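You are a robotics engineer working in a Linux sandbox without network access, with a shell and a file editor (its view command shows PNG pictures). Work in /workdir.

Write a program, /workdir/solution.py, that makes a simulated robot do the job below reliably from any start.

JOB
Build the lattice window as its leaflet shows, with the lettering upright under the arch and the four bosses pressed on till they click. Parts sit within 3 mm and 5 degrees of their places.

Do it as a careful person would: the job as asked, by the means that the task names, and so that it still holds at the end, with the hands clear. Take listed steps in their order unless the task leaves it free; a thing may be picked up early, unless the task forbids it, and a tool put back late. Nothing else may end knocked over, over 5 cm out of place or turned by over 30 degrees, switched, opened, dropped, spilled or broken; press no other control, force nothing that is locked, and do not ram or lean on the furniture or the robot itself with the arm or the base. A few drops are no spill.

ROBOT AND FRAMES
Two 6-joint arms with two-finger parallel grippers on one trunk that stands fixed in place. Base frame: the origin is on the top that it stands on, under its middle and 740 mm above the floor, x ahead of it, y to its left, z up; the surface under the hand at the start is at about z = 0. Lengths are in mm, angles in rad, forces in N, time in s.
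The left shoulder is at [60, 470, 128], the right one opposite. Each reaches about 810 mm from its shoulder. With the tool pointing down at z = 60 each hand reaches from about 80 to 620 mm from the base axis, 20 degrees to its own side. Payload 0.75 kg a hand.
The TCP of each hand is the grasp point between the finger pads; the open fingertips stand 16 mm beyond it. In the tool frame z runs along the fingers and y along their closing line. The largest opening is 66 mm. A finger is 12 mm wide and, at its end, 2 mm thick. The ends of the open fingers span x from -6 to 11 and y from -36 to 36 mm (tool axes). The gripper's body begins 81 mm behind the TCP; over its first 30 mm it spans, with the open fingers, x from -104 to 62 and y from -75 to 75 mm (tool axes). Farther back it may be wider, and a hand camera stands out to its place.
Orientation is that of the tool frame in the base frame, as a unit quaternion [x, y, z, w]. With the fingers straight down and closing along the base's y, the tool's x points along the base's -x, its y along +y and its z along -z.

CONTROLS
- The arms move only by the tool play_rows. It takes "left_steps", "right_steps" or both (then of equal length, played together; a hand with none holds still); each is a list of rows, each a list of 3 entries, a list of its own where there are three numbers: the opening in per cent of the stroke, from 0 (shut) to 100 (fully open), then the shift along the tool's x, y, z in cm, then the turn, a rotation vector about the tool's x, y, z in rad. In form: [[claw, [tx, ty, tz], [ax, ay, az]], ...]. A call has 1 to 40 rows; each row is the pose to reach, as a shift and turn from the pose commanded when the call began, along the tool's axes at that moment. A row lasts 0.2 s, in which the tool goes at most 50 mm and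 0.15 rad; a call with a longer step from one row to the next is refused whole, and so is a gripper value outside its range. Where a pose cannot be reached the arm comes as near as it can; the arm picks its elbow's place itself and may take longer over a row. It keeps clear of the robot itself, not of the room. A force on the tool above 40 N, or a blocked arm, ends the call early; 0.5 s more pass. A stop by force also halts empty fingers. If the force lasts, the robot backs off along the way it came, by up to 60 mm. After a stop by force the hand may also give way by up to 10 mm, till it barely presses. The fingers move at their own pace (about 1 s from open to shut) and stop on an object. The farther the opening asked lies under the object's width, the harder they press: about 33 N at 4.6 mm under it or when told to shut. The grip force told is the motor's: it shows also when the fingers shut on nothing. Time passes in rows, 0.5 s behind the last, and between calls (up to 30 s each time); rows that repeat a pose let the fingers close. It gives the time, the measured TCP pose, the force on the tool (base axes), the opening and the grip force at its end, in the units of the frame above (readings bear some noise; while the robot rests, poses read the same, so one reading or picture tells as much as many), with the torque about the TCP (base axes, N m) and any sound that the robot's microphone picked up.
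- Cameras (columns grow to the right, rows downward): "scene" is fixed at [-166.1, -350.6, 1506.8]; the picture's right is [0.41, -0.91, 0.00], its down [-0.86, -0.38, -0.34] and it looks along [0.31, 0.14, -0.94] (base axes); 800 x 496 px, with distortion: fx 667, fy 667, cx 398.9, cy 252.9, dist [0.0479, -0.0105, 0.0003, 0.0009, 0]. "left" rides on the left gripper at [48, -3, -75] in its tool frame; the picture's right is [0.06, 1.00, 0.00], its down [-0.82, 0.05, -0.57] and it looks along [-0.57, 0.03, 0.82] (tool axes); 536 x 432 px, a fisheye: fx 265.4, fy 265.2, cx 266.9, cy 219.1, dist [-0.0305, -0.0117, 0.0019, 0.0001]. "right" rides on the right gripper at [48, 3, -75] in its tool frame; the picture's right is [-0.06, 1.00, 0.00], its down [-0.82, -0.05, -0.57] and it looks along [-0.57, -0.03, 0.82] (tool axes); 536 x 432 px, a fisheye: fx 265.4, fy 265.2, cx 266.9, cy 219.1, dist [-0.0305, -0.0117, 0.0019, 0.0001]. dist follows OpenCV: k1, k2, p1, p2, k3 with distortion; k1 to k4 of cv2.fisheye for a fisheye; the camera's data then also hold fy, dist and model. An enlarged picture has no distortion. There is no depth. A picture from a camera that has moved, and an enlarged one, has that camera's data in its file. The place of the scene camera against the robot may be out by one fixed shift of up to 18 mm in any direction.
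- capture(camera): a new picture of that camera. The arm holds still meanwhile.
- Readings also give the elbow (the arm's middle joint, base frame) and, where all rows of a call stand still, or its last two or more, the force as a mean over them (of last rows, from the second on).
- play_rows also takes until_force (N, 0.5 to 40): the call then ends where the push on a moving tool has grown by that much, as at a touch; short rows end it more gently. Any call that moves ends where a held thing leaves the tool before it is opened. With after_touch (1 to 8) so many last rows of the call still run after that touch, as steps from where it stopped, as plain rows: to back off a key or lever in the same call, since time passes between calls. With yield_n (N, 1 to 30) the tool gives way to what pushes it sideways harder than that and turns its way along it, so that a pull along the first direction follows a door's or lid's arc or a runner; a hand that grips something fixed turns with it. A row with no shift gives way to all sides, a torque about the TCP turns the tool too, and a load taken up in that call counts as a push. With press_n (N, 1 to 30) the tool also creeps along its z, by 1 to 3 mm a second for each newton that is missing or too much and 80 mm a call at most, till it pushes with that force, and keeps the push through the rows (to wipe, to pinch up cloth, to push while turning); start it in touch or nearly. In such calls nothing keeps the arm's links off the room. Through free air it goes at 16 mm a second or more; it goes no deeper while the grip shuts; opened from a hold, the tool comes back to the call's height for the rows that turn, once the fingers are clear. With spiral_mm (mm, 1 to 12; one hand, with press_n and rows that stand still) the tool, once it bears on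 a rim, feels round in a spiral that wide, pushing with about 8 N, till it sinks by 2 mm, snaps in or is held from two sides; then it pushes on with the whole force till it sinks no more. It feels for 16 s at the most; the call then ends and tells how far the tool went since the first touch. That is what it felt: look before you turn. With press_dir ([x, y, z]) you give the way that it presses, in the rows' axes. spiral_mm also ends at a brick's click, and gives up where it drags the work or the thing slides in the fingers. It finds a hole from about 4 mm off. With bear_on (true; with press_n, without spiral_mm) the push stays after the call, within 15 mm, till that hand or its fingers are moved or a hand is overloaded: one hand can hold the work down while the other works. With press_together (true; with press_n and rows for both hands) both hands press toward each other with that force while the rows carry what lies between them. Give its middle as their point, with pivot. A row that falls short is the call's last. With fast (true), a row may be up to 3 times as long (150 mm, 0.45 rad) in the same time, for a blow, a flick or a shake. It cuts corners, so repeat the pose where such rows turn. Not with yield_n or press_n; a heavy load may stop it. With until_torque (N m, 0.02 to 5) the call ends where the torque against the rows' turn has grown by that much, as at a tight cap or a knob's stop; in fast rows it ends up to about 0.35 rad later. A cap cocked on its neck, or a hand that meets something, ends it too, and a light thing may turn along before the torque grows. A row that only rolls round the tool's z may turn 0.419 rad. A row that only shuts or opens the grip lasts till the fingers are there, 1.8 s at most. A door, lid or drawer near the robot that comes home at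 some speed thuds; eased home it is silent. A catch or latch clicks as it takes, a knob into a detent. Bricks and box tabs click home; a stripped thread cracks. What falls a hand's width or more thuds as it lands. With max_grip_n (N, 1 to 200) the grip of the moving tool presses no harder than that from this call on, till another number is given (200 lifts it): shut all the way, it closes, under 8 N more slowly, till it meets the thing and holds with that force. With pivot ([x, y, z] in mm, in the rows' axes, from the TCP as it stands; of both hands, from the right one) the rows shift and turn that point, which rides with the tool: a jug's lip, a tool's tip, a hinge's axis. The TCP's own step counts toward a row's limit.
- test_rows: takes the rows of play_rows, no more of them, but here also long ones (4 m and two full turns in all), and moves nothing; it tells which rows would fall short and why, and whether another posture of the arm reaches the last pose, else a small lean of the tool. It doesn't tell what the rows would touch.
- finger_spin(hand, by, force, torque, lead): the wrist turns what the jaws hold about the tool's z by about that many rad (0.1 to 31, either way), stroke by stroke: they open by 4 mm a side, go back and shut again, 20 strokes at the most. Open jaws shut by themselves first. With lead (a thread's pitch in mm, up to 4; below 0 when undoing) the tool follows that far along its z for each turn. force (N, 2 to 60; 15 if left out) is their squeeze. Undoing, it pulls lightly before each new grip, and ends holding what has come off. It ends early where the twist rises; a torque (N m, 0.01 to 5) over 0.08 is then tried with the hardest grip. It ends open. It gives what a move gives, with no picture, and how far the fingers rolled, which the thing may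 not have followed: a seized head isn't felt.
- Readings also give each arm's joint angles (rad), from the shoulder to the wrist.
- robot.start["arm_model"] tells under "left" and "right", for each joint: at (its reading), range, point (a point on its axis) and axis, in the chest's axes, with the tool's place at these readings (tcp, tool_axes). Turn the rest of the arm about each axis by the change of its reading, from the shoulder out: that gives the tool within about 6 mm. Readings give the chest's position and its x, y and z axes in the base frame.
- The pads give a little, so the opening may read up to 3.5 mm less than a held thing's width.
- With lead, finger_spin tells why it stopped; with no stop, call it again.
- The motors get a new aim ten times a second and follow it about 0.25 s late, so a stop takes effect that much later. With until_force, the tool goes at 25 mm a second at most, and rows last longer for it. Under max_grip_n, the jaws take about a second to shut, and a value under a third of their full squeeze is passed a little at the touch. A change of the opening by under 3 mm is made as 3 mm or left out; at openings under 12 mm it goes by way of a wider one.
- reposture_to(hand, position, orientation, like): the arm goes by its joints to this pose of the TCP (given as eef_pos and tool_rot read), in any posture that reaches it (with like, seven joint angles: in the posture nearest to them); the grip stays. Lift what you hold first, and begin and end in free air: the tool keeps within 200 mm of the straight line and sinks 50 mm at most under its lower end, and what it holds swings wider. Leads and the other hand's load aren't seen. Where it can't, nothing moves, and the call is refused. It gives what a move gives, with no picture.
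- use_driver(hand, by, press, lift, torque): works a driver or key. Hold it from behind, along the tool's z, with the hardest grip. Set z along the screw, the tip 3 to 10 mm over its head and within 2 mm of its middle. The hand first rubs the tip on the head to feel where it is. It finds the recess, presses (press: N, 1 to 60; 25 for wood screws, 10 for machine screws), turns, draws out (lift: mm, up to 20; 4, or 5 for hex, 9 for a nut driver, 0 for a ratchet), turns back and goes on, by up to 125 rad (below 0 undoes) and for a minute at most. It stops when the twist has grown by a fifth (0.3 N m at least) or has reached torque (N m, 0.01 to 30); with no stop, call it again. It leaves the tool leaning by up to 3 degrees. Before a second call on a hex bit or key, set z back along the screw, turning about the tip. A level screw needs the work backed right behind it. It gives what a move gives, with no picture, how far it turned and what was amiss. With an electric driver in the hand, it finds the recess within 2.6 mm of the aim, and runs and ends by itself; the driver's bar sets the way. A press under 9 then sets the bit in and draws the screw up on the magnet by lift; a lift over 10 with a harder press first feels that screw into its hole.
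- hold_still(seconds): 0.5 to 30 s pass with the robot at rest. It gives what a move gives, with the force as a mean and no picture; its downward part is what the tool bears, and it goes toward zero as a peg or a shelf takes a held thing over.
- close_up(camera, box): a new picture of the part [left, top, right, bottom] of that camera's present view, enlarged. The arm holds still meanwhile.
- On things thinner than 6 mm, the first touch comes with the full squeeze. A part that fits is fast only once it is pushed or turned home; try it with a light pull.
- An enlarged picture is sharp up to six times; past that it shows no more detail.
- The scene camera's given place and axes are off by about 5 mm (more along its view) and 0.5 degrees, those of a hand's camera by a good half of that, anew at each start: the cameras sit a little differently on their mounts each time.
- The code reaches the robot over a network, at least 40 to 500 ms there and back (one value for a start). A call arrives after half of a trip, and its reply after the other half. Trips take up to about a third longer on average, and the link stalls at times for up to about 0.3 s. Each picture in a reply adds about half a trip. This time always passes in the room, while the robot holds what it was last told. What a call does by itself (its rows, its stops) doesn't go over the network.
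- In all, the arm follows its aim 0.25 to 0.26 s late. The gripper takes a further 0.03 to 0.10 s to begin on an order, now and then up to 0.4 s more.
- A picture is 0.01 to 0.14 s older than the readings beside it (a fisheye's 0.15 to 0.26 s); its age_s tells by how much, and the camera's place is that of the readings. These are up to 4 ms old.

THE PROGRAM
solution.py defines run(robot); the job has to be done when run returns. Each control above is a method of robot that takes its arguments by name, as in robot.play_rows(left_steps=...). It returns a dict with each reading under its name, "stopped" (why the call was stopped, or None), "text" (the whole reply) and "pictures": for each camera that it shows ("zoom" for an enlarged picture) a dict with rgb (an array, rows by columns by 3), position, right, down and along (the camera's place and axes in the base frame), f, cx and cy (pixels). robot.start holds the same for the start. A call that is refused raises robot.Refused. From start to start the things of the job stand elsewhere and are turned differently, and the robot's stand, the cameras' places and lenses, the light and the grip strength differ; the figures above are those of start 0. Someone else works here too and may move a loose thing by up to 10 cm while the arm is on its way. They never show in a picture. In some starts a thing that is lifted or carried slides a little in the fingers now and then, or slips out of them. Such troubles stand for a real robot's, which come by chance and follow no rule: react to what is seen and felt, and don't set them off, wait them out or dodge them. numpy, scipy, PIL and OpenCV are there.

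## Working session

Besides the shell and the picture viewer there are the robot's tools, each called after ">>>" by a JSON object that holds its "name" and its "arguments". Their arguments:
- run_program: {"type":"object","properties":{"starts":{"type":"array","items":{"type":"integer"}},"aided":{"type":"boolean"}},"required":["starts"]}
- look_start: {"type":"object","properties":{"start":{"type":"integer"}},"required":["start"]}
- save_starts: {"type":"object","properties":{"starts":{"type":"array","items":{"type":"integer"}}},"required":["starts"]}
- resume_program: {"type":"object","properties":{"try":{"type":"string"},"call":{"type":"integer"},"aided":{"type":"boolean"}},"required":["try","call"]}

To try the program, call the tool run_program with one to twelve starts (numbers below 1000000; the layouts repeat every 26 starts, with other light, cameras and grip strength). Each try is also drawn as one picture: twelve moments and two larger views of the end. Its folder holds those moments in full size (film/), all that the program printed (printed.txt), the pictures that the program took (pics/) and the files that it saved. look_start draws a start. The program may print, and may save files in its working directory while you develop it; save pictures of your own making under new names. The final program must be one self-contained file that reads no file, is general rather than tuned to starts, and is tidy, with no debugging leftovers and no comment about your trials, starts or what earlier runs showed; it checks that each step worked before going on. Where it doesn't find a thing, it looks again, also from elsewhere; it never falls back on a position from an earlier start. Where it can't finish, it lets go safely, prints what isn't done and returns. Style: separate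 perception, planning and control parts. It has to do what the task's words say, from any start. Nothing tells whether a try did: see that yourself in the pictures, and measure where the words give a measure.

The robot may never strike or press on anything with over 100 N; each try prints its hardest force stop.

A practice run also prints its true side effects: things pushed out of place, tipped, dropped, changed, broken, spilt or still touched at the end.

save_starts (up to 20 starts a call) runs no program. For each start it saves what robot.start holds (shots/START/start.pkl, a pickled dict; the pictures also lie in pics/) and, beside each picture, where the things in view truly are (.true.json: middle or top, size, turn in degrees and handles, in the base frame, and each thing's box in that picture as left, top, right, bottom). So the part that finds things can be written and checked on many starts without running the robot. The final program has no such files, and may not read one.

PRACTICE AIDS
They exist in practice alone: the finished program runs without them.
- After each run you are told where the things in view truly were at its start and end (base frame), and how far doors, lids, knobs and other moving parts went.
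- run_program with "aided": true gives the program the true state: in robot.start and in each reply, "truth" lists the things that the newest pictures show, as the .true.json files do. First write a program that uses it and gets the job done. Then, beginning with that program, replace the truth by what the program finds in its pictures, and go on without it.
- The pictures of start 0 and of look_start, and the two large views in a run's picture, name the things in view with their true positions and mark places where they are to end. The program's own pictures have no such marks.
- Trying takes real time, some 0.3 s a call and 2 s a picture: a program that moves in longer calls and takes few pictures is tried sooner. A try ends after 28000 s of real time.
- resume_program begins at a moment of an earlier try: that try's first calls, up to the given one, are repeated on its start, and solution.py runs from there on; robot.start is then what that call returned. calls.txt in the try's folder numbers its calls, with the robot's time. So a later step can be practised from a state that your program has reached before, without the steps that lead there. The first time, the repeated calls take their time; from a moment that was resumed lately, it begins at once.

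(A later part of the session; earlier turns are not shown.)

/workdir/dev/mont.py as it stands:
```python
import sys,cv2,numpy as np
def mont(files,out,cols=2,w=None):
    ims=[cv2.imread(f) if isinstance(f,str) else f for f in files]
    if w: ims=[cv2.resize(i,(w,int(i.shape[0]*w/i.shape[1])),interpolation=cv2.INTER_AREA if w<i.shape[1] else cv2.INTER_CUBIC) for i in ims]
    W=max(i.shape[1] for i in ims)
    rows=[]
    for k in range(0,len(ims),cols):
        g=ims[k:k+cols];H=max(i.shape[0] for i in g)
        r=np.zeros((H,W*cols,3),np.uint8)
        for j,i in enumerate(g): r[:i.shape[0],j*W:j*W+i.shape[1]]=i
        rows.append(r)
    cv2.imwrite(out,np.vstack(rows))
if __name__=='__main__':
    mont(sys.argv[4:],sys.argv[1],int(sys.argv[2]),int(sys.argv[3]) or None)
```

```bash
cd /workdir && cat src/h_job.py dev/harness.py dev/st.py
```

```text
class Crew:
    """Both arms, of which one works while the other waits over its own side of the table."""

    def __init__(self, robot):
        self.arms = {side: Arm(robot, side) for side in SIDES}
        self.bench = Bench([arm.chain.shoulder for arm in self.arms.values()])
        self.working = None

    def use(self, side):
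        if self.working not in (None, self.arms[side]):
            self.park(self.working)
        self.working = self.arms[side]
        return self.working

    def park(self, arm):
        self.travel(arm, hand_pose(arm.chain.shoulder + (260, 0, 80)))

    def travel(self, arm, goal):
        points, height, step = np.vstack([BODY_POINTS, finger_points(OPEN)]), 95, 38
        if arm.load:
            points, height, step = np.vstack([points, arm.load.points]), 85, 28
        route = plan_route(arm.chain, arm.target, goal, height, points, Obstacles(self.bench.tall()))
        if route is None:
            raise Mishap(f"the {arm.side} arm finds no way")
        arm.move(*route, step=step)

    def can_view(self, arm, tool):
        points = apply(tool, np.vstack([BODY_POINTS, finger_points(OPEN)]))
        return arm.chain.joints_for(tool, 0.12) is not None and Obstacles(self.bench.tall()).clearance(points) > 35


# ======================================================================================
# The job
# ======================================================================================

NEAR_VIEW = [110, 0, 426, 316]


class Scout:
    """Takes the cameras to where they can see the frame and the parts."""

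    # Views of the frame from which an arm learns its errors: turn and lean of the hand, height of its tips.
    FRAME_VIEWS = ((0, 0, 170), (0.8, 0.1, 130), (1.7, 0, 100), (2.6, 0, 130), (1.2, 0.4, 90), (0, 0.45, 80),
                   (0, -0.15, 100), (-0.9, 0, 150), (-1.7, 0.3, 90), (-2.6, 0, 100))
    # Views of the table: bearing from the shoulder towards the robot's middle, distance, turn of the hand.
    TOURS = (((1.3, 430, 0), (0.75, 450, 0), (0.1, 450, 0), (-0.6, 300, 0), (0.3, 240, 0), (1.25, 240, 0)),
             ((1.4, 240, 1.4), (0.6, 240, 1.4), (-0.3, 240, 1.4), (-1.2, 260, 0), (-0.5, 470, 0), (0.4, 470, 0.8),
              (1.0, 470, -0.8), (1.6, 330, 0)))

    def __init__(self, robot, crew):
        self.robot, self.crew, self.bench = robot, crew, crew.bench

    def tour(self, side, views):
        """Yields a picture from high above the table for each of the views that the arm can take up."""
        arm = self.crew.use(side)
        arm.opening, inward = OPEN, -np.sign(arm.chain.shoulder[1])
        for bearing, distance, turn in views:
            for nearer in range(0, 200, 40):
                spot = arm.chain.shoulder * (1, 1, 0) + rot(inward * bearing * UP) @ (max(distance - nearer, 240), 0, 200)
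                view = hand_pose(spot, inward * (bearing + turn))
                if self.crew.can_view(arm, view):
                    self.crew.travel(arm, view)
                    yield arm.look()
                    break

    def find_frame(self):
        frame = find_frame(Picture(self.robot.capture(camera="scene")["pictures"]["scene"]))
        pictures = (picture for side in SIDES for picture in self.tour(side, ((1.0, 380, 0), (0.6, 280, 0))))
        while frame is None:
            picture = next(pictures, None)
            if picture is None:
                raise Mishap("the window frame is nowhere to be seen")
            frame = find_frame(picture, 2.0)
        self.bench.frame = frame

    def sight_frame(self, arm, picture, others=(), slack=0.5):
        """Where a hand's picture shows the frame. The arm learns from that."""
        doubt = arm.chain.doubt(picture.joints, self.bench.frame) + np.diag([slack] * 3 + [slack / 200] * 3) ** 2
        reaches = (40, 20, 10, 5, 4) if np.trace(doubt) > 10 else (10, 5, 4)
        fit = fit_pose([picture], self.bench.assembly, self.bench.frame, np.linalg.cholesky(doubt), others, reaches)
        note('  frame', fit.score, fit.count, tw(inv(self.bench.frame) @ fit.pose))  #D
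        if fit.score < 0.45 or fit.count < 30:
            return self.bench.frame
        arm.chain.learn(picture, fit, self.bench.frame)
        return fit.pose

    def calibrate(self, arm):
        """Looks at the frame from many sides, and gives the pictures."""
        towards = (self.bench.frame[:3, 3] - arm.chain.shoulder) * (1, 1, 0)
        bearing, pictures = np.arctan2(towards[1], towards[0]), []
        for turn, lean, height in self.FRAME_VIEWS:
            for back in range(0, 200, 20):
                view = hand_pose(self.bench.frame[:3, 3] - back * unit(towards) + height * UP, bearing + turn, lean)
                if self.crew.can_view(arm, view):
                    self.crew.travel(arm, view)
                    pictures.append(arm.look())
                    self.sight_frame(arm, pictures[-1], slack=2)
                    break
        if len(arm.chain.sightings) < 4:
            raise Mishap(f"the {arm.side} camera does not make out the frame")
        for picture in pictures:
            picture.pose = arm.chain.camera(picture.joints)
        return pictures

    def explore(self):
        for arm in self.crew.arms.values():
            self.crew.park(arm)
        self.find_frame()
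        pictures = []
        for side in SIDES[::-1]:
            pictures += self.calibrate(self.crew.use(side))[::3]
            pictures += self.tour(side, self.TOURS[0])
        self.bench.shoulders = [apply(arm.chain.base, arm.chain.shoulder) for arm in self.crew.arms.values()]
        self.bench.take_stock(pictures)
        if self.bench.lacking() or self.bench.leaflet is None:
            self.search(self.TOURS[1], pictures)

    def search(self, views, pictures=()):
        self.bench.take_stock(list(pictures) + [picture for side in SIDES for picture in self.tour(side, views)])

    def look_round(self, spot):
        """Finds the parts near this spot anew."""
        arm = min(self.crew.arms.values(), key=lambda arm: norm(spot - arm.chain.shoulder))
        x, y, _ = spot - arm.chain.shoulder
        bearing = -np.sign(arm.chain.shoulder[1]) * np.arctan2(y, x)
        views = [(bearing, min(np.hypot(x, y), 490), turn) for turn in (-1.3, 0, 1.3)]
        pictures = list(self.tour(arm.side, views))
        if pictures:
            self.bench.take_stock(pictures)


class Builder:
    """Takes the parts to their seats one by one, checks each step, and tries again where one failed."""

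    PATIENCE = 8

    def __init__(self, robot):
        self.robot = robot  #D
        self.crew = Crew(robot)
        self.bench, self.scout = self.crew.bench, Scout(robot, self.crew)
        self.planner = Planner(self.bench, {side: arm.chain for side, arm in self.crew.arms.items()})

    def relocate(self, arm, part, slack):
        """Finds a part on the table anew, close to where it is believed to lie."""
        picture = arm.look()
        spread = [slack, slack, min(slack, 2), 0.004, 0.004, slack / 200]
        fit = fit_along([picture], part.shape, part.pose, spread, self.bench.work(),
                        (30, 15, 5, 4) if slack > 2 else (10, 5, 4), (0, -2 * slack, 2 * slack))
        note('  part', fit.score, fit.count, tw(inv(part.pose) @ fit.pose))  #D
        if fit.score < Part.LEAST_SCORE:
            raise Mishap(f"the {part.kind} is not where it was")
        if part.kind != "boss":
            arm.chain.learn(picture, fit, level(fit.pose), (100, 100, 0.3, 0.02, 0.002, 1))
        part.pose = level(fit.pose)
        if part.kind == "sill":
            note('  lettering', lettering_sense(picture, fit.pose))  #D
            part.pose = part.pose @ flat(0, 0, 0, 0 if lettering_sense(picture, fit.pose) > 0 else np.pi)

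    def sight_load(self, arm, picture, others=()):
        """Finds the held part anew. It may have slid along the pads or turned between them."""
        load, fits = arm.load, []
        to_tip = inv(load.pose) @ pose(TIP - 5 * UP)
        for slack, reaches, shifts in ((1, (20, 10, 5, 4), (0,)), (3, (45, 20, 10, 5, 4), (0, -8, 8))):
            spread = np.array([twist_of(to_tip @ motion(step) @ inv(to_tip)) for step in
                               np.diag([1.5 * slack, 0.6, slack, 0.01, 0.03 * slack, 0.008])]).T
            fits.append(fit_along([picture], load.part.shape, arm.tool @ load.pose, spread, others, reaches, shifts))
        fit = fits[1] if fits[1].score > fits[0].score + 0.03 else fits[0]
        note('  held', fits[0].score, fits[1].score, fit.count, tw(inv(arm.tool @ load.pose) @ fit.pose))  #D
        if fit.score < 0.35:
            raise Mishap(f"the {load.part.kind} does not show between the fingers")
        load.pose = inv(arm.tool) @ fit.pose

    def inspect(self, arm, part, grip):
        """Looks at a part from above its grip. Tells whether it still lies as was planned for."""
        planned, arm.opening = part.pose, OPEN
        self.crew.travel(arm, shifted(planned @ grip.tool, 70 * UP))
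        self.relocate(arm, part, 6)
        return norm(twist_of(inv(planned) @ part.pose) * (1, 1, 1, 100, 100, 100)) < 12

    def pick(self, arm, part, grip):
        obstacles = Obstacles(self.bench.bodies(but=part))
        arm.opening = max((grip.width + play for play in (14, 11, 8, 6)), key=lambda opening:
                          min(2.5, obstacles.clearance(apply(part.pose @ grip.tool, finger_points(opening)))))
        tolerance = (arm.opening - grip.width) / 8
        for _ in range(3):
            arm.approach(shifted(part.pose @ grip.tool, 20 * UP), finger_points(grip.width), tolerance)
            self.relocate(arm, part, 1.5)
            if norm((part.pose @ grip.tool - arm.tool)[:2, 3]) < tolerance + 0.5:
                break
        short = arm.lower_to((part.pose @ grip.tool)[2, 3], 6)
        note('  at grip', tw(inv(part.pose @ grip.tool) @ arm.tool))  #D
        if short > 4:
            raise Mishap(f"the fingers do not get down beside the {part.kind}")
        arm.set_opening(0)
        note('  width', arm.width, tw(inv(part.pose @ grip.tool) @ arm.tool))  #D
        if not -4.5 < arm.width - grip.width < 3:
            raise Mishap(f"the fingers missed the {part.kind}")
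        arm.load = Load(part, inv(grip.tool), arm.width)
        arm.rise(22, 6)
        self.sight_load(arm, arm.look(NEAR_VIEW))

    def lay_down(self, arm, goal):
        load = arm.load
        self.crew.travel(arm, load.tool_for(goal, 30))
        with suppress(Mishap):
            self.sight_load(arm, arm.look(NEAR_VIEW))
        arm.approach(load.tool_for(goal, 20), load.points, 3)
        if arm.lower_to(load.tool_for(goal, 0)[2, 3], 4) > 6:
            raise Mishap(f"something lies under the {load.part.kind}")
        load.part.pose = level(arm.tool @ load.pose)
        arm.release()

    def lower_into(self, arm, seat):
        """Aligns the held part over its seat by eye, and feels whether it goes in. Gives the seat as it was seen."""
        load, kind = arm.load, arm.load.part.kind
        goal, entry = self.bench.frame @ seat, ENTRY[kind]
        self.crew.travel(arm, load.tool_for(goal, entry + 30))
        self.sight_load(arm, arm.look(), self.bench.work())
        for x, y in ((0, 0), (0, 0), (0.5, 0.3), (-0.5, -0.3), (-0.5, 0.4), (0.5, -0.4), (0, 0)):
            arm.approach(load.tool_for(goal, entry + 4), load.points, 1.5)
            goal = self.scout.sight_frame(arm, arm.look(), [(load.part.shape, arm.tool @ load.pose)]) @ seat
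            self.sight_load(arm, arm.look(NEAR_VIEW), self.bench.work())
            arm.approach(load.tool_for(goal @ flat(x, y), entry + 3), load.points, 0.45)
            note('  hover', tw(inv(goal) @ arm.tool @ load.pose))  #D
            arm.lower(arm.height_over(goal) - entry + 5.5, 3)
            note('  peck', tw(inv(goal) @ arm.tool @ load.pose))  #D
            if arm.height_over(goal) < entry - 2.5:
                arm.lower(entry - 2.5, 4)
                note('  down', tw(inv(goal) @ arm.tool @ load.pose))  #D
                if arm.height_over(goal) < (5 if kind == "boss" else 2):
                    return goal
            arm.look()  #D
            arm.move(load.tool_for(goal, entry + 10), step=5)
        raise Mishap(f"the {kind} does not go in")

    def press(self, arm, goal):
        """Presses a boss down with the shut fingertips, harder and harder till it clicks."""
        touch = shifted(arm.target, goal[:3, 3] + HEIGHT * UP - apply(arm.target, TIP))
        arm.set_opening(0)
        arm.approach(shifted(touch, 6 * UP), TIP[None], 0.7)
        with suppress(Mishap):
            while not arm.clicked() and (touch - arm.target)[2, 3] < 30:
                arm.lower(3, 3)
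                note('  press', apply(arm.tool, TIP) - apply(touch, TIP), LAST[0][arm.side + '_contact_force'])  #D
        arm.move(shifted(touch, 12 * UP), step=6)

    def sight_seated(self, arm, part, seat):
        """How a part lies against its seat, or None if it does not show there."""
        arm.opening = OPEN
        arm.rise(35, 15)
        picture = arm.look()
        frame = self.scout.sight_frame(arm, picture, [(part.shape, self.bench.frame @ seat)])
        fit = fit_pose([picture], part.shape, frame @ seat, [1, 1, 3, 0.005, 0.02, 0.01],
                       self.bench.assembly.bodies(frame), (15, 8, 4, 4))
        note(' SEATED', fit.score, fit.count, tw(inv(frame @ seat) @ fit.pose))  #D
        return inv(frame @ seat) @ fit.pose if fit.score > 0.4 else None

    def insert(self, arm, move):
        part, seat, arm.heard = move.part, inv(self.bench.frame) @ move.goal, ""
        part.pose = self.lower_into(arm, seat)
        arm.release()
        if part.kind == "boss" and not arm.clicked():
            self.press(arm, part.pose)
        miss = self.sight_seated(arm, part, seat)
        if miss is None:
            raise Mishap(f"the {part.kind} does not show in its seat")
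        self.bench.assembly.members.append((part.shape, seat @ level(miss)))
        self.bench.loose.remove(part)
        self.bench.empty[part.kind].remove(move.seat)

    def perform(self, move):
        arm = self.crew.use(move.side)
        if not self.inspect(arm, move.part, move.grip):
            return
        self.pick(arm, move.part, move.grip)
        if move.seat is None:
            self.lay_down(arm, move.goal)
        else:
            self.insert(arm, move)

    def free_hand(self, arm):
        """Lays down what the hand still holds, and draws it back."""
        if arm.holds():
            part = arm.load.part
            move = self.planner.aside(part, [arm.side], [Grip(inv(arm.load.pose), arm.width, 0)])
            self.lay_down(arm, part.pose if move.goal is None else move.goal)
        elif arm.tool[2, 3] < 80 or arm.load:
            arm.release()

    def recover(self, move):
        """After a mishap: frees the hand, and finds out where the part is now."""
        arm, part = self.crew.arms[move.side], move.part
        self.planner.avoid(move.side, (move.goal if arm.holds() else part.pose) @ move.grip.tool)
        if arm.load and not arm.holds():
            part.pose = level(arm.tool @ arm.load.pose)
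            arm.look()  #D
        self.free_hand(arm)
        self.bench.loose.remove(part)
        self.scout.look_round(part.pose[:3, 3])

    def fill_next_seat(self, kind):
        count, failures = len(self.bench.empty[kind]), 0
        for _ in range(4 * self.PATIENCE):
            checkpoint(self)  #D
            if kind in self.bench.lacking():
                self.scout.search(sum(Scout.TOURS, ()))
            move = self.planner.next_move(kind) if self.bench.stock(kind) else None
            if move is None:
                raise Mishap(f"no {kind} lies within reach")
            note('MOVE', move.part.kind, move.side, move.cost, 'seat', move.seat, 'from', move.part.pose[:2, 3], 'to', move.goal[:2, 3], 'grip', apply(move.grip.tool, TIP)[0], np.arccos(-move.grip.tool[2, 2]))  #D
            try:
                self.perform(move)
            except Mishap as mishap:
                note('MISHAP', mishap)  #D
                print(f"Trying again, since {mishap}.")
                failures += 1
                self.recover(move)
            if len(self.bench.empty[kind]) < count:
                return
            if failures == self.PATIENCE:
                break
        raise Mishap(f"too many tries with a {kind} failed")

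    def build(self):
        for kind, seats in self.bench.empty.items():
            while seats:
                self.fill_next_seat(kind)

    def stand_back(self):
        for arm in self.crew.arms.values():
            with suppress(Mishap):
                self.free_hand(arm)
                self.crew.park(arm)


def run(robot):
    builder = Builder(robot)
    try:
        builder.scout.explore()
        builder.build()
        print("The window is built.")
    except Mishap as mishap:
        left = ", ".join(f"{len(seats)} x {kind}" for kind, seats in builder.bench.empty.items() if seats)
        print(f"The window is not finished, since {mishap}. Not in place: {left}.")
    finally:
        builder.stand_back()


# ---- development harness ----
import pickle, os, time, io, glob, traceback
np.set_printoptions(precision=1, suppress=True, linewidth=200)
CALLS, LAST, LOG, FITS = [0], [None], [], []
OUT = open('notes.txt', 'w') if 'runs' in os.getcwd() else io.StringIO()
def tw(T): return twist_of(T) * [1, 1, 1, 1e3, 1e3, 1e3]
def note(*a):
    print(CALLS[0], *[f'{x:.2f}' if isinstance(x, (float, np.floating)) else ' '.join(str(x).split()) if isinstance(x, np.ndarray) else x for x in a], file=OUT, flush=True)
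class Spy:
    def __init__(s, r): s.r = r; s.start = r.start; s.Refused = r.Refused
    def __getattr__(s, n):
        def call(**k):
            CALLS[0] += 1
            rep = getattr(s.r, n)(**k)
            if n in ('capture', 'close_up'):
                os.makedirs('own', exist_ok=True)
                cv2.imwrite('own/%d.png' % CALLS[0], rep['pictures'][k['camera'] if n == 'capture' else 'zoom']['rgb'][:, :, ::-1], [cv2.IMWRITE_PNG_COMPRESSION, 1])
            else:
                LAST[0] = rep
                odd = [l for l in rep['text'].split('\n') if l and not l.startswith(('time', 'left_', 'right_', 'chest', 'left joints allow', 'right joints allow', 'stops so far'))]
                if odd and n != 'test_rows': note('   TEXT', ' | '.join(odd)[:600])
            return rep
        return call
_send = Arm.send
def send(s, c, **k):
    try: return _send(s, c, **k)
    finally: LOG.append(dict(call=CALLS[0], side=s.side, cmd=s.chain.inverse(s.command), q=s.joints, aim=s.aim, sense=s.sense.copy(), n=len(c), width=s.width, tool=s.tool, force=LAST[0][s.side + '_contact_force'], t=LAST[0]['time']))
Arm.send = send
_init = Picture.__init__
def init(s, d):
    _init(s, d); s.call = CALLS[0]; s.meta = {k: v for k, v in d.items() if k != 'rgb'}; s.masked = None
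Picture.__init__ = init
_mask = Picture.mask_fingers
def mask(s, tool, w): _mask(s, tool, w); s.masked = (inv(s.pose) @ tool, w)
Picture.mask_fingers = mask
def names(bodies):
    N = {id(v): k for k, v in SHAPES.items()}; N[id(FRAME)] = 'frame'
    return [(N[id(sh)], T) for sh, T in bodies if id(sh) in N]
_fit = fit_pose
def fit_pose(pictures, shape, guess, spread, others=(), reaches=(10, 5, 4)):
    f = _fit(pictures, shape, guess, spread, others, reaches)
    FITS.append(dict(pics=[(p.call, p.meta, p.pose, p.masked) for p in pictures], shape=names(shape.bodies(np.eye(4))), guess=guess, spread=spread, others=names(others), reaches=reaches, pose=f.pose, score=f.score))
    return f
KINDS = {'long lattice bar': 'long bar', 'flowered lattice bar': 'flowered bar', 'window jamb': 'jamb', 'window sill': 'sill', 'arched lintel': 'lintel', 'corner boss': 'boss'}
def true_pose(t):
    T = flat(*t['centre'][:2], 0, np.radians(t['yaw']))
    return T @ pose((0, -12, 0)) if 'lintel' in t['name'] else T
def aid(b):
    for t in b.robot.start['truth']:
        if t['name'] == 'window frame': b.bench.frame = true_pose(t)
        elif t['name'] in KINDS: b.bench.loose.append(Part(KINDS[t['name']], true_pose(t)))
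def _shared():
    d = {'c' + k: v for k, v in globals().items() if isinstance(v, type) and v.__module__ == Spy.__module__}
    d.update({'s' + k: v for k, v in SHAPES.items()}); d['frame'] = FRAME
    return d
def checkpoint(b):
    ids = {id(v): k for k, v in _shared().items()}; ids[id(b.robot)] = 'robot'
    class P(pickle.Pickler):
        def persistent_id(s, o): return ids.get(id(o))
    os.makedirs('/workdir/dev/ck', exist_ok=True)
    with open('/workdir/dev/ck/%s.pkl' % key_of(LAST[0]), 'wb') as f: P(f).dump((b, CALLS[0]))
    note('CHECKPOINT t', LAST[0]['time'], 'cpu', time.process_time())
def key_of(rep): return '_'.join('%.0f' % v for s in SIDES for v in rep[s + '_eef_pos'])
_checkpoint = checkpoint
def checkpoint(b):
    b.robot.hold_still(seconds=0.5); _checkpoint(b)
_run = run
def run(robot):
    spy = Spy(robot); LAST[0] = robot.start
    try:
        if robot.start['time'] > 0:
            d = _shared(); d['robot'] = spy
            class U(pickle.Unpickler):
                def persistent_load(s, k): return d[k]
            b, CALLS[0] = U(open('/workdir/dev/ck/%s.pkl' % key_of(robot.start), 'rb')).load()
            resumed(b)
        else:
            _run(spy)
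    except Exception:
        note(traceback.format_exc()); print(traceback.format_exc()[-200:])
    finally:
        pickle.dump((LOG, FITS), open('log.pkl', 'wb'))
def resumed(b):
    try: b.build()
    finally: b.stand_back()
"""st.py RUN: statistics from notes"""
import sys,glob,re,numpy as np
np.set_printoptions(precision=2,suppress=True,linewidth=200)
vec=lambda l:[np.array(m.split(),float) for m in re.findall(r'\[([^\]]*)\]',l)]
A=[];G=[];H=[];S=[];W=[]
for d in sorted(glob.glob(f'/workdir/runs/{sys.argv[1]}*')):
    out=[];na=0
    for l in open(d+'/notes.txt'):
        w=l.split()
        if len(w)<2: continue
        if w[1]=='MOVE': out.append([w[2][:2]+('>' if 'None' in l else ''),0,'']);kind=w[2]
        if w[1]=='appr': na+=1
        if w[1]=='hover': out[-1][1]+=1;H.append(vec(l)[0])
        if w[1]=='at': G.append(vec(l)[0])
        if w[1]=='MISHAP': out[-1][2]='!'+w[0]
        if w[1]=='SEATED': S.append((kind,float(w[2]),*vec(l)[0]))
        if w[1]=='held' and (abs(vec(l)[0][[0,2]]).max()>3.5 or abs(vec(l)[0][4])>45): W.append(d[-8:]+' '+l.strip())
    print(d.split('start')[1],'appr',na,' '.join(f'{a}{b or ""}{c}' for a,b,c in out))
print('hover sd',np.std(H,0),'mean',np.mean(H,0),len(H));print('grip mean',np.mean(G,0)[:3],'sd',np.std(G,0)[:3],'max',np.abs(G).max(0)[:3])
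for k in dict.fromkeys(s[0] for s in S):
    a=np.array([s[1:] for s in S if s[0]==k]);print(k,len(a),'score>=',a[:,0].min(),'z',a[:,3].min(),a[:,3].max(),'pitch',abs(a[:,5]).max(),'xy',abs(a[:,1:3]).max())
if len(sys.argv)>2: print('\n'.join(W))
```

```bash
cd /workdir && grep -n -i "press\|CHECKPOINT\|MOVE\|SEATED\|TEXT" runs/013_start50/notes.txt | tail -70; cat dev/load.py dev/show.py
```

```text
392:559   press [-0.5 0.4 3.1] [0.7, 2.7, 8.1]
393:561   press [-0.3 0.8 3. ] [0.6, 2.3, 10.6]
394:563    TEXT heard: snap
395:563   press [-0.2 0.8 1.9] [0.5, 2.7, 19.1]
397:568  SEATED 0.69 84.00 [-0.5 0. 0.8 -0.8 -7.3 -0. ]
398:569 CHECKPOINT t 994.60 cpu 105.02
399:569 MOVE boss left 2.99 seat 0 from [ 145.1 -177.6] to [190.9 138.7] grip 0.00 0.40
425:605   press [-0.2 1. 3.7] [-0.3, 2.2, 10.2]
426:606   press [-0.1 0.1 3.5] [-4.5, 5.4, 14.8]
427:607   press [ 0.7 -0.9 3.6] [-4.4, 10.5, 24.5]
428:608   press [ 0.8 -1.3 3.7] [-6.8, 15.4, 33.5]
429:609    TEXT stops so far: 1, the hardest at 52 N | stopped in row 2 (left hand): the force on the tool passed its limit at 52 N (the readings are from after the stop); the commanded pose is now the measured one
430:610    TEXT stops so far: 1, the hardest at 52 N
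431:611    TEXT stops so far: 1, the hardest at 52 N
433:612  SEATED 0.72 83.00 [-0.1 -0.4 1.2 -1.3 11.4 0. ]
434:613    TEXT stops so far: 1, the hardest at 52 N
435:613 CHECKPOINT t 1064.10 cpu 108.43
436:613 MOVE boss right 5.23 seat None from [ 392.4 -166. ] to [133.7 -16.1] grip 0.00 0.00
437:614    TEXT stops so far: 1, the hardest at 52 N
438:615    TEXT stops so far: 1, the hardest at 52 N
440:617    TEXT stops so far: 1, the hardest at 52 N
442:618    TEXT stops so far: 1, the hardest at 52 N
445:620    TEXT stops so far: 1, the hardest at 52 N
447:621    TEXT stops so far: 1, the hardest at 52 N
449:622    TEXT stops so far: 1, the hardest at 52 N
451:625    TEXT stops so far: 1, the hardest at 52 N
453:628    TEXT stops so far: 1, the hardest at 52 N
455:630    TEXT stops so far: 1, the hardest at 52 N
456:632    TEXT stops so far: 1, the hardest at 52 N
457:633    TEXT stops so far: 1, the hardest at 52 N
458:635    TEXT stops so far: 1, the hardest at 52 N
459:636    TEXT stops so far: 1, the hardest at 52 N
460:636 CHECKPOINT t 1106.20 cpu 115.26
461:636 MOVE boss left 0.14 seat 1 from [134.1 -16.9] to [358.9 138.4] grip 0.00 0.00
462:638    TEXT stops so far: 1, the hardest at 52 N
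463:640    TEXT stops so far: 1, the hardest at 52 N
465:643    TEXT stops so far: 1, the hardest at 52 N
467:645    TEXT stops so far: 1, the hardest at 52 N
470:648    TEXT stops so far: 1, the hardest at 52 N
472:649    TEXT stops so far: 1, the hardest at 52 N
474:651    TEXT stops so far: 1, the hardest at 52 N
476:654    TEXT stops so far: 1, the hardest at 52 N
478:656    TEXT stops so far: 1, the hardest at 52 N
482:659    TEXT stops so far: 1, the hardest at 52 N
484:660    TEXT stops so far: 1, the hardest at 52 N
486:661    TEXT stops so far: 1, the hardest at 52 N
489:662    TEXT stops so far: 1, the hardest at 52 N
491:663    TEXT stops so far: 1, the hardest at 52 N
493:664    TEXT stops so far: 1, the hardest at 52 N
494:665    TEXT stops so far: 1, the hardest at 52 N
495:666    TEXT stops so far: 1, the hardest at 52 N
496:667    TEXT stops so far: 1, the hardest at 52 N
497:668    TEXT stops so far: 1, the hardest at 52 N
499:669    TEXT stops so far: 1, the hardest at 52 N
501:670    TEXT stops so far: 1, the hardest at 52 N
503:671    TEXT stops so far: 1, the hardest at 52 N
504:671   press [ 0.3 -0.3 3.5] [1.6, -2.3, 5.6]
505:672    TEXT stops so far: 1, the hardest at 52 N
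506:672   press [ 0.6 -0.6 0.8] [1.9, -1.5, 6.2]
507:673    TEXT stops so far: 1, the hardest at 52 N
508:673   press [ 0.9 -0.9 0.6] [4.1, -6.2, 16.5]
509:674    TEXT stops so far: 1, the hardest at 52 N
510:674   press [ 0.8 -0.8 0.4] [4.5, -5.5, 18.4]
511:675    TEXT heard: snap | stops so far: 1, the hardest at 52 N
512:675   press [ 0.5 -0.7 -0.5] [1.8, -3.2, 21.9]
513:676    TEXT stops so far: 1, the hardest at 52 N
514:677    TEXT stops so far: 1, the hardest at 52 N
516:678  SEATED 0.73 83.00 [ 0.2 -0.5 0. -0.2 15.5 0. ]
517:679    TEXT stops so far: 1, the hardest at 52 N
518:680    TEXT stops so far: 1, the hardest at 52 N
import sys,glob,pickle,time,json,os
sys.path.insert(0,'/workdir/dev')
from mont import mont
for f in sorted(glob.glob('/workdir/src/*.py'))+['/workdir/dev/harness.py']: exec(compile(open(f).read(),f,'exec'))
np.set_printoptions(precision=2,suppress=True,linewidth=220)
def draw(pic,items,scale=2,others=()):
    im=cv2.resize(np.clip(pic.rgb*(0.6+0.4*pic.usable[...,None]),0,255).astype(np.uint8)[:,:,::-1],None,fx=scale,fy=scale,interpolation=cv2.INTER_CUBIC)
    for i,(sh,T) in enumerate(items):
        p=EdgeProbe(pic,sh,T,list(others)+[b for j,b in enumerate(items) if j!=i],4)
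        if not p.count:continue
        m,t=p.match(np.zeros(p.count),1.)
        for o,tt,w in zip(p.origin,t,p.weight):
            c=(0,255,0) if tt>.45 else (255,0,255)
            if w<.2:c=(255,255,0)
            x,y=np.rint((o+.5)*scale-.5).astype(int);im[y:y+2,x:x+2]=c
    return im
def truth_of(s):
    th={}
    for f in glob.glob(f'/workdir/shots/{s}/pics/*.true.json'):
        for t in json.load(open(f))['things']: th[(t['name'],tuple(t['centre']))]=t
    return list(th.values())
class Fake:
    Refused=KeyError
    def __init__(s,n): s.start=pickle.load(open(f'/workdir/shots/{n}/start.pkl','rb'));s.start['truth']=truth_of(n)
def shp(n): return FRAME if n=='frame' else SHAPES[n]
def pic_of(d,rec):
    call,meta,T,m=rec
    f=file_of(d,call)
    p=Picture(dict(meta,rgb=cv2.imread(f)[:,:,::-1]));p.pose=T
    if m:p.mask_fingers(T@m[0],m[1])
    return p
def rundir(n): return sorted(glob.glob(f'/workdir/runs/{n}*'))[0]
def file_of(d,call): return f'{d}/own/{call}.png'
if os.path.exists('/workdir/dev/a.jpg'): os.remove('/workdir/dev/a.jpg')
"""show.py RUN cols width call call ... : pictures with the fitted overlays"""
from load import *
d=rundir(sys.argv[1]);_,F=pickle.load(open(d+'/log.pkl','rb'));ims=[]
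for c in map(int,sys.argv[4:]):
    fs=[(f,r) for f in F for r in f['pics'] if r[0]==c]
    if not fs: im=cv2.imread(file_of(d,c))
    else:
        p=pic_of(d,fs[-1][1])
        im=draw(p,[(shp(n),p.pose@inv(r[2])@f['pose']@M) for f,r in fs[-2:] for n,M in f['shape']],2)
    cv2.putText(im,str(c),(5,40),0,1.4,(0,255,255),2);ims.append(im)
mont(ims,'/workdir/dev/a.jpg',int(sys.argv[2]),int(sys.argv[3]))
```

```bash
cd /workdir && for s in 31 32 50; do echo == $s; grep -v "stops so far: 1, the hardest at 52 N$" runs/013_start$s/notes.txt | sed -n '/MOVE boss/,$p' | grep -v "appr\|CHECKPOINT" | cut -c1-150; done | head -230
```

```text
== 31
474 MOVE boss right 0.14 seat 2 from [ 367.1 -396.5] to [226.9 7.4] grip 0.00 0.00
477   part 0.66 83.00 [ 0.9 -0.9 -0. -0.6 -0. -0. ]
480   part 0.76 83.00 [ 0.2 -0. -0.3 -0.3 0.1 0. ]
481   at grip [ 0.5 0.9 0.4 -2.1 1.4 -1.3]
482   width 21.80 [ 0.1 1. 0.8 -1.4 -2.5 -1.4]
484   held 0.86 0.87 47.00 [ 0.4 0.1 0.8 -1. 0.9 -0. ]
486   held 0.70 0.43 45.00 [-0.3 0.3 0.6 4.6 3.6 0. ]
489   frame 0.64 226.79 [ 0.1 -0.7 -0.4 2.4 2.6 2.4]
490   held 0.71 0.64 46.00 [ 0.1 -0.2 0. 1. 1.1 -0. ]
494   hover [-0.2 -0.6 12.1 -0.1 0.5 3.2]
495   peck [ 0.1 0.1 3.8 -2. 0.6 3.9]
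496   down [ 0.6 -0.6 1.9 -8.2 -0.2 4.2]
502   press [-0.4 0.2 3.3] [1.1, 3.1, 5.6]
503   press [-0.8 0.5 2.2] [0.6, 3.0, 8.5]
504   press [-0.8 0.6 2.1] [3.8, 8.2, 16.9]
505    TEXT heard: snap
505   press [-0.6 0.9 1.4] [1.8, 4.3, 15.7]
508   frame 0.71 592.88 [ 0.6 0.4 1.6 2.6 2.7 -1.7]
508  SEATED 0.70 83.00 [ 0.5 -0.1 -0.2 -1.4 -6.7 0. ]
509 MOVE boss right 1.03 seat 3 from [449.9 -44.2] to [394.9 8.2] grip 0.00 0.15
511   part 0.73 83.00 [ 0.7 -0.5 -1.1 -0.6 -0.4 0. ]
513   part 0.84 84.00 [ 0. 0.3 -0.4 -1. 0.1 0. ]
514   at grip [-0.5 -0.2 1.5 -0.5 2.9 2. ]
515   width 21.80 [-0. -1.5 3.6 1.1 -0.4 -2.1]
517   held 0.80 0.82 47.00 [ 0.6 -0.8 0.9 11.3 4.4 0.1]
519   held 0.71 0.74 43.00 [-0.2 0.5 1. -8.4 -3.8 0. ]
521   frame 0.68 216.82 [ 0.7 -0.3 -0.3 0.2 -1.6 3.6]
522   held 0.76 0.77 45.00 [ 0.2 0.1 0.2 2. -0.2 0.1]
523   hover [ 0. -0.1 10.6 0.5 4.3 -1.3]
524   peck [ 0.1 0.7 5.6 0.6 2.3 -0.7]
525   down [ 0.3 0.3 0.5 0.6 0.1 -2. ]
531   press [0.5 0.5 3.7] [3.0, 3.4, 5.6]
532   press [0.4 0.4 2.1] [-7.2, -10.9, 0.9]
533   press [0.5 0.6 2.1] [-2.2, -2.4, 6.5]
534   press [0.6 0.7 2.1] [3.5, 2.2, 12.1]
535   press [0.6 0.9 1.9] [1.0, 2.1, 15.8]
536    TEXT heard: snap
536   press [0.7 0.7 0.9] [5.8, 6.2, 19.5]
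539   frame 0.64 412.07 [0.2 0.5 1.2 1.1 0.4 0.3]
539  SEATED 0.77 83.00 [ 0.2 0.7 0.5 -0.8 -2.8 -0. ]
540 MOVE boss left 2.54 seat 1 from [465.5 91.5] to [393.9 214.2] grip 0.00 0.00
544   part 0.63 84.00 [ 0.5 -0.5 -2.1 0.2 0.5 0. ]
546   part 0.66 83.00 [-0.1 0.1 -1.1 0.4 0.3 0. ]
547   at grip [-0.4 -0.2 -0. 8.6 -6.3 4.6]
548   width 20.40 [ 0.2 0.6 0.7 4.2 -2.9 6.9]
550   held 0.83 0.83 45.00 [-0.4 -0.4 -0.8 -0.3 -2.6 0. ]
552   held 0.68 0.68 42.00 [ 0.1 0.2 0.1 0.2 9.3 -0. ]
554   frame 0.72 262.63 [-0.1 0.6 -0.3 1.3 5.6 -1.6]
555   held 0.78 0.78 42.00 [ 0. 0. 0.6 -0.1 4.8 0. ]
560   hover [-0.3 -0.1 12.2 -0.9 -0.6 4.9]
561   peck [-0.3 0.1 4.2 -2.3 -1.2 5.6]
562   down [-0.3 0.3 0.8 -3.5 2.6 5. ]
568   press [ 0.4 -0.1 3.8] [3.2, -0.6, 5.0]
569   press [ 0.3 -0.8 1.3] [3.7, -2.4, 7.1]
570   press [ 0.9 -1.1 1. ] [5.7, -4.2, 15.7]
571   press [ 1.2 -0.9 1.1] [6.0, -3.6, 19.7]
572    TEXT heard: snap
572   press [ 1. -0.6 -0.1] [4.0, -2.2, 22.3]
575   frame 0.64 426.61 [-0.2 0.8 0.4 0.1 3. -1. ]
575  SEATED 0.70 56.00 [ 0. 0.4 -3.2 -0.1 -5.6 0. ]
576 MOVE boss right 12.14 seat None from [ 594.1 -212.4] to [117.4 49. ] grip 0.00 0.40
579   part 0.83 85.00 [ 2.4 0.8 -0.7 -1. -0.4 0. ]
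582   part 0.70 80.00 [ 0.3 0. -0.2 -1.4 -1.2 0. ]
583   at grip [ 1.2 0.8 1.6 -2.4 -0.4 -3.6]
584   width 21.20 [ 1.3 0.6 2. -2.4 -0.4 -3.6]
586   held 0.76 0.84 35.00 [ -0.8 0.9 4.3 -13.3 -29. 0. ]
590   held 0.87 0.87 35.00 [-0.3 0.1 0.3 -2.6 -2.1 -0.2]
604 MOVE boss left 0.14 seat 0 from [116.9 51.6] to [225.9 213.4] grip 0.00 0.00
609   part 0.72 84.00 [-2. 0.9 -0.4 0.1 0.3 0. ]
614   part 0.70 83.00 [ 0.6 -0.5 0.1 0.3 1.3 0. ]
616   at grip [-0.7 -0.5 0.6 0.9 -1.2 4.9]
617   width 20.40 [-0.8 -0.4 0.7 -2. -1.4 5. ]
620   held 0.84 0.85 43.00 [ 0.4 -0.3 0.9 5.6 13.5 -0. ]
623   held 0.68 0.57 41.00 [ 0.2 -0.1 0.4 2.7 4.4 0. ]
626   frame 0.59 212.77 [ 0.4 0.6 0.2 3.1 -2.4 -1. ]
627   held 0.74 0.54 43.00 [ 0.1 -0. 0.2 -1.2 -4.1 0. ]
631   hover [-0.4 -0.2 13.1 -1.6 -1.5 -1.1]
632   peck [ 0.5 0.5 3.3 -0.8 -2. -2.6]
633    TEXT heard: snap
633   down [ 0.2 0.8 0.3 5.8 7.6 -3.4]
638   frame 0.64 608.32 [ 0.7 0.1 0.9 0.5 -2. 0.9]
638  SEATED 0.71 60.00 [ 0.4 0.5 -0.7 -0.5 4.2 0. ]
== 32
512 MOVE boss left 0.50 seat None from [462.1 29. ] to [250. 282.] grip 0.00 0.15
514   part 0.65 83.00 [-1.1 1.9 -0.3 -0.9 -0.4 0. ]
517   part 0.70 84.00 [-0.4 0. 0.1 -1.7 -0.7 -0. ]
518   at grip [-1.4 1.2 -0.2 1.6 -0.7 -0.9]
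519   width 21.40 [-0.9 1.4 1.4 0.9 2. -1. ]
521   held 0.76 0.76 46.00 [ 0. 0.5 0.9 -25.5 -9.8 -0. ]
523   held 0.84 0.84 45.00 [-0. 0.2 0.3 1.3 0.7 -0. ]
529 MOVE lintel left 0.22 seat 0 from [533.3 439. ] to [410.9 84.8] grip 0.00 0.00
531   part 0.75 861.00 [-0.1 1.4 -0.9 -3.2 -3.6 -3.4]
534   part 0.79 819.00 [-0.1 0.2 -0.5 -3.6 -4.2 2.2]
535   at grip [ 0.5 -0.8 -1.2 0.8 3.2 -2.7]
536   width 49.40 [ 0. -0.7 -1. 1.8 1.5 -0.9]
538   held 0.84 0.84 755.00 [ 0.1 0.4 -1.1 5. -3. -3.4]
540   held 0.80 0.80 798.00 [ 2.6 -0.3 -1.8 -15.1 1.7 2. ]
543   frame 0.53 195.27 [ 0.8 1. -0.2 0.2 -3.4 0.8]
544   held 0.85 0.85 771.15 [ 0. 0.2 0.2 6.9 -1.2 0.4]
552   hover [ 0.4 -1.7 21.5 -1.6 2. -5.2]
553   peck [ 0.1 0.6 10.4 1.5 2.4 1.8]
554   down [-0.3 0.5 0.4 4.7 0. 3.4]
559   frame 0.51 324.32 [ 1. 0.7 1. -2.4 -3.2 1.5]
559  SEATED 0.77 861.55 [-0.2 0.7 0.6 -4.8 4.9 -0.3]
560 MOVE boss right 0.14 seat 2 from [ 432.3 -109.7] to [243. -18.4] grip 0.00 0.00
563   part 0.84 84.00 [-0.5 1.3 -1.6 0.3 -0.4 0. ]
567   part 0.75 83.00 [ 0.1 0.4 -1.7 0.5 -0.6 0. ]
568   at grip [ 0.2 -0.5 0.4 2.2 0.4 1. ]
569   width 21.80 [ 0.3 -0.6 0.9 2.2 0.4 1.1]
571   held 0.76 0.79 47.00 [-0.4 -0. 1.6 9.6 -8.5 -0. ]
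573   held 0.63 0.65 45.00 [ 0.2 -0.1 -0.5 1.5 1.3 0. ]
577   frame 0.66 280.98 [ 1.1 1.1 0.1 1.1 0.8 -0.2]
578   held 0.75 0.50 47.00 [ 0. 0.4 0. 2.8 -4.1 -0. ]
584   hover [ 0.4 -0.7 12.1 1.7 -1.7 -0.8]
585   peck [ 0.2 -0.1 4.2 3.8 -3.4 -4.3]
586   down [ 0.7 0.6 2.1 6.1 -5.1 -4.5]
595   press [ 0.1 -0.8 1.4] [3.3, 8.9, 6.8]
596   press [ 0.4 -0. 1.4] [3.3, 9.6, 11.2]
597   press [0.7 0.3 1.3] [3.2, 8.9, 14.5]
598    TEXT heard: snap
598   press [0.5 0.1 0.2] [2.7, 9.5, 16.9]
601   frame 0.73 598.85 [0.8 0.8 1.2 0.9 2.4 1.5]
601  SEATED 0.78 60.00 [ 0.4 0.5 -0.6 -0.1 -1.9 0. ]
602 MOVE boss left 0.14 seat 1 from [249.8 282.1] to [410.8 187.8] grip 0.00 0.00
605   part 0.70 82.00 [-0.5 -0.3 -1. -0.6 -0.4 0. ]
608   part 0.71 83.00 [-0.1 0. -0.5 -1.6 -0.1 0. ]
609   at grip [ 0.3 -0. 0.5 0.4 -5. 0.4]
610   width 21.40 [ 0.3 0. 0.5 0.4 -4.9 -1.5]
612   held 0.81 0.81 46.00 [ 0.4 -0.2 0.6 -14.9 -6.4 -0. ]
614   held 0.62 0.62 45.00 [-0.1 0.1 -0.1 -2.8 0.1 0. ]
618   frame 0.67 253.47 [ 0.5 1. -0.2 1.4 2.6 0.4]
619   held 0.76 0.76 46.00 [ 0. 0. 0.2 -1.6 -1.5 -0. ]
621   hover [-0.3 0.3 10.9 -0.2 -3.2 2. ]
622   peck [ 0.3 -0. 5.2 -0.3 -0.6 2.7]
623   down [ 0.6 -0.9 1.2 -4.3 -2.4 3.3]
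630   press [1.4 0.3 4.3] [1.4, -0.7, 4.3]
631   press [0.8 0.7 1.8] [2.7, -3.0, 9.1]
632   press [1. 0.6 1.4] [4.8, -5.7, 17.7]
633   press [1.2 0.5 1.2] [3.4, -3.7, 19.6]
634    TEXT heard: snap
634   press [1.2 0.3 0.3] [-1.8, -0.3, 18.3]
637   frame 0.59 437.17 [ 0.5 0.6 0.5 -0.5 0.4 0. ]
637  SEATED 0.62 56.00 [-0.1 -0.1 -2.8 0.1 7. 0. ]
638 MOVE boss right 0.84 seat 3 from [ 483.9 -205.5] to [411. -18.2] grip 0.00 0.15
641   part 0.74 84.00 [-0.4 -0.9 -1. -0.6 -0.2 0. ]
645   part 0.77 84.00 [-0.3 0.4 -0.1 -1.9 -0.3 0. ]
646   at grip [ 0.7 0.6 -0.8 -2.5 3. 0.3]
647   width 20.20 [ 0.6 0.8 -0.4 -3.9 1.8 1.8]
649   held 0.87 0.87 41.00 [ 0.4 -0.3 0.8 -15.7 0.3 0. ]
651   held 0.79 0.80 41.00 [-0.1 0.2 0. 0.3 1.1 -0.1]
654   frame 0.71 289.06 [ 0.8 0.8 -0.2 0.6 -0.6 1.5]
655   held 0.81 0.81 42.00 [ 0.1 -0.3 -0.2 -0.7 0.4 -0. ]
659   hover [-0.6 -0.3 13.8 -4.6 -3.4 -0.2]
660   peck [-0.1 0.4 4. -1. -0.6 -5.8]
661    TEXT heard: snap
661   down [ 0.3 0.3 1.9 -3.7 -1.4 -3.4]
666   frame 0.65 480.99 [ 0.7 0.2 0.1 0.4 -0.4 0.5]
666  SEATED 0.81 60.00 [-0.1 -0.1 -0.7 -0.1 3.1 0. ]
667 MOVE boss right 9.40 seat None from [ 546.8 -211. ] to [138.5 3.8] grip 0.00 0.40
669   part 0.77 85.00 [-0.4 0.9 0.6 -0.8 0.4 -0. ]
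672   part 0.77 78.00 [ 0.2 -0.3 -0.3 -1.4 -0.4 0. ]
673   at grip [-0.3 -0.3 -0.8 0.9 -0.4 0.4]
674   width 21.30 [-0.1 -0.2 0.2 0.9 -0.4 0.5]
676   held 0.87 0.87 40.00 [0.3 0.5 0.3 2.5 2.2 0. ]
679   held 0.86 0.90 39.00 [ -0.5 1.4 1.7 -22.1 -7. -0.3]
693 MOVE boss left 0.14 seat 0 from [139.9 3.4] to [242.8 187.6] grip 0.00 0.00
698   part 0.64 82.00 [-0.1 -1.1 0.5 0.6 -0.3 -0. ]
703   part 0.67 82.00 [ 0. 0.1 -0.3 1.2 0.4 0. ]
705   at grip [-0.4 2.1 0.7 -5.9 -0.2 -5.6]
706   width 20.40 [-0.3 1.5 1.2 -3.1 -0.3 -5.6]
709   held 0.79 0.80 44.00 [ 0.2 -1. 1.2 1.2 1.1 -0. ]
712   held 0.69 0.69 43.00 [ 0.2 -0.1 0.3 5.2 2.7 0. ]
714   frame 0.55 224.52 [ 1. 0.3 0.6 -0.5 -0. -2.2]
715   held 0.69 0.44 43.00 [-0. -0.3 0.7 -3.6 -1.1 -0. ]
719   hover [-0.2 -0.3 10.8 -0.7 -0.2 4.6]
720   peck [-0.4 0.3 7.1 2.7 -2. 2.4]
724   frame 0.55 228.66 [ 0.9 0.3 0.3 -0.1 0.7 -1.2]
725   held 0.75 0.74 43.00 [ 0. -0.1 0.1 0.4 1.3 -0. ]
731   hover [ 0.3 -0. 11. 0.5 0.7 -3.4]
732   peck [-0.2 0.2 4.9 -2. -2.3 4.5]
733   down [-0.2 0.1 2.2 1.6 0.3 5. ]
741   press [0.8 0.6 4. ] [0.9, -0.6, 6.7]
742   press [ 1.1 -0.3 1.9] [0.0, -1.2, 9.8]
743   press [ 2. -0.2 1.2] [0.6, -2.2, 19.1]
744    TEXT heard: snap
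744   press [ 1.9 -0. 0.7] [-0.7, 0.1, 25.6]
747   frame 0.58 603.18 [ 0.9 -0.1 0.8 -3. -2.2 -0.8]
747  SEATED 0.67 83.00 [-0.3 0.3 -0.6 0.4 17.3 0. ]
== 50
430 MOVE boss right 0.00 seat None from [ 331.4 -116.4] to [ 270. -282.] grip 0.00 0.00
434   part 0.65 83.00 [ 1.5 -0.8 -2.6 0.1 0.1 0. ]
436   part 0.69 82.00 [-0. 0.8 -1. -0.4 -1.1 0. ]
437   at grip [ -1.1 0.6 0.2 5. -0.2 -10.5]
438   width 20.20 [ -0.4 0.6 1.9 5.1 -0.2 -12.1]
440   held 0.78 0.81 41.00 [-0.2 0.9 2.5 -7. -6.9 -0. ]
442   held 0.81 0.85 52.00 [ -0. 0.3 2.1 -205.2 -198.2 -0. ]
450 MOVE lintel left 0.19 seat 0 from [505.3 423.4] to [358.7 35.4] grip 0.00 0.00
453   part 0.86 899.00 [-0. -1.9 -0.4 -2.1 0.1 -2.6]
456   part 0.87 841.00 [-0.2 0.1 -0.4 -0.4 -2.8 -1. ]
458   at grip [ 0.8 -0.3 -0.1 0.9 2.8 2. ]
459   width 49.40 [ 1.1 -0.3 0.7 2.5 1.7 0.7]
461   held 0.87 0.87 763.00 [ 1.6 0.3 1. 7.4 -6. 3.5]
464   held 0.83 0.83 790.45 [ -0. -0.4 -0.2 -15.1 1.4 -0.5]
467   frame 0.57 183.77 [-0.7 0.2 0.2 -2.2 -2.6 0.1]
468   held 0.85 0.85 757.90 [ 0. 0.3 0.2 9.7 -0.9 0.3]
475   hover [-0.1 -0.1 20.4 -0.6 -1.5 -3.3]
476   peck [-0.4 0.3 11. -1. -1.7 -5.1]
477   down [-0.4 0.3 0.2 1.3 -5. -4.6]
482   frame 0.57 362.09 [-0.4 -0.8 0.6 -7.6 -1.5 0.3]
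482  SEATED 0.84 870.55 [ 0. 1. 0.6 -4.9 2.7 0. ]
483 MOVE boss right 0.14 seat 3 from [ 270.1 -281.7] to [358.6 -67.6] grip 0.00 0.00
486   part 0.69 83.00 [ 1.1 -1.7 -1.7 -0.3 0.1 0. ]
489   part 0.74 82.00 [-0.4 0.2 0.1 -1. -0.6 -0. ]
490   at grip [-0.8 0.3 -0.7 1.1 -1.9 0.3]
491   width 20.20 [-0.5 0.7 -0.4 -0.7 -2.7 -2.3]
493   held 0.79 0.80 45.00 [-0.1 0.8 -0.1 -7.5 -7.7 -0. ]
495   held 0.61 0.59 43.00 [-0.1 0. 0.2 -2.5 0.5 0. ]
497   frame 0.65 217.40 [-1. -0.7 -0.4 1. -7.5 4.4]
498   held 0.77 0.77 43.00 [ 0.1 -0. -0.4 0.4 1.1 -0. ]
501   hover [ 0.3 0.1 12. -1.7 0.7 -0.9]
502   peck [-0.2 -0.2 4.8 -5.5 -0.8 1.3]
503   down [-0. -0.5 1.3 -1.8 0.7 5.7]
509   press [0.5 0.3 3.7] [2.2, 3.1, 5.9]
510   press [0.9 1. 1.9] [8.2, 10.4, 13.4]
511   press [0.9 1.1 1.9] [5.4, 8.2, 14.6]
512    TEXT heard: snap
512   press [0.7 0.4 0.9] [6.3, 7.8, 18.3]
515   frame 0.60 426.57 [-0.8 -0.5 0.8 -1.5 -5.9 4.9]
515  SEATED 0.73 83.00 [-0.7 -0.2 1.2 -0.6 -7.5 -0. ]
```

```bash
cd /workdir && sed -n 399,433p runs/013_start50/notes.txt | cut -c1-170; ls runs/013_start50/own | sort -n | awk -F. '$1>565 && $1<615' | tr '\n' ' '
```

```text
569 MOVE boss left 2.99 seat 0 from [ 145.1 -177.6] to [190.9 138.7] grip 0.00 0.40
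573   part 0.72 84.00 [-0.5 0.3 0.2 -0.6 0.9 0. ]
574    appr [-0.3 -0.8] 0.92 0.69 0.91 [ 0.6 -0.5 -0.9 -0.1 -2.7 -1.4]
575   part 0.73 80.00 [-0.3 -0. -0.8 -1.4 0.8 0. ]
576   at grip [-0.7 -0. 1.2 0.2 0.1 5. ]
577   width 21.80 [-0.4 0.3 1.6 -0.9 3.1 0.8]
579   held 0.75 0.77 41.00 [ 0.4 0. 0.2 4.1 -6.1 -0.2]
582   held 0.72 0.73 37.00 [ 0.6 0.4 0.8 -6.2 17.5 -0.2]
583    appr [ 1.6 -1.6] 2.39 2.19 2.62 [ 2.7 -5.2 0.3 -17. -8.8 24.1]
584    appr [-0.6 0.5] 0.80 0.62 0.72 [ -3.6 -3. 0. 13.6 4.1 -17.4]
585   frame 0.59 271.83 [-0.3 0.4 -0.3 0.9 5.1 0.4]
586   held 0.70 0.70 40.00 [ 0.2 -0.1 0.3 -0.1 3.1 -0.1]
587    appr [-0.2 -0.2] 0.28 -0.14 -0.05 [-2. 1.7 -2.3 7.5 3. -9.9]
587   hover [-0.1 0.2 11.9 3.1 -1.5 -2.7]
588   peck [-1.1 -1.4 6.9 -6.8 6.6 6.2]
591    appr [-0.1 -0.3] 0.30 0.66 0.86 [ 4. -3.4 2.3 -11. -4. 11.8]
592   frame 0.57 273.44 [ 0. 0.4 0.2 0.6 4.4 -0. ]
593   held 0.67 0.73 38.00 [ 2.1 0.9 1.8 43.9 -96.9 -0.1]
594    appr [ 1. -0.2] 1.06 -0.09 0.03 [-2.5 3.4 -5.1 0.1 5.8 3.5]
595    appr [ 0.2 -0.1] 0.22 0.49 0.56 [ 1.1 -1.7 0.4 -6.7 -0.7 9.7]
595   hover [-0. -0.2 12.5 -1.3 1.8 3.4]
596   peck [-0.5 -0.4 5.5 0.4 6.5 -0.1]
597   down [-2.2 -0.9 3.4 -4.1 17.6 -3.3]
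602    appr [ 0.7 -0.2] 0.75 0.00 0.00 [-3.2 -0.2 1.9 4. -6. -7.5]
603    appr [-1.2 -0.3] 1.20 -0.51 -0.51 [ 3.2 1.5 -0.1 0.3 0.5 3. ]
604    appr [-0.2 0.7] 0.68 -0.01 -0.01 [ -2.3 -3.1 4. 6.5 -3.4 -10.3]
605   press [-0.2 1. 3.7] [-0.3, 2.2, 10.2]
606   press [-0.1 0.1 3.5] [-4.5, 5.4, 14.8]
607   press [ 0.7 -0.9 3.6] [-4.4, 10.5, 24.5]
608   press [ 0.8 -1.3 3.7] [-6.8, 15.4, 33.5]
609    TEXT stops so far: 1, the hardest at 52 N | stopped in row 2 (left hand): the force on the tool passed its limit at 52 N (the readings are from after the stop); th
610    TEXT stops so far: 1, the hardest at 52 N
611    TEXT stops so far: 1, the hardest at 52 N
612   frame 0.58 636.77 [ 1.4 0.5 0.1 -1.2 3.7 0.5]
612  SEATED 0.72 83.00 [-0.1 -0.4 1.2 -1.3 11.4 0. ]
568.png 573.png 575.png 579.png 582.png 585.png 586.png 589.png 592.png 593.png 612.png 
```

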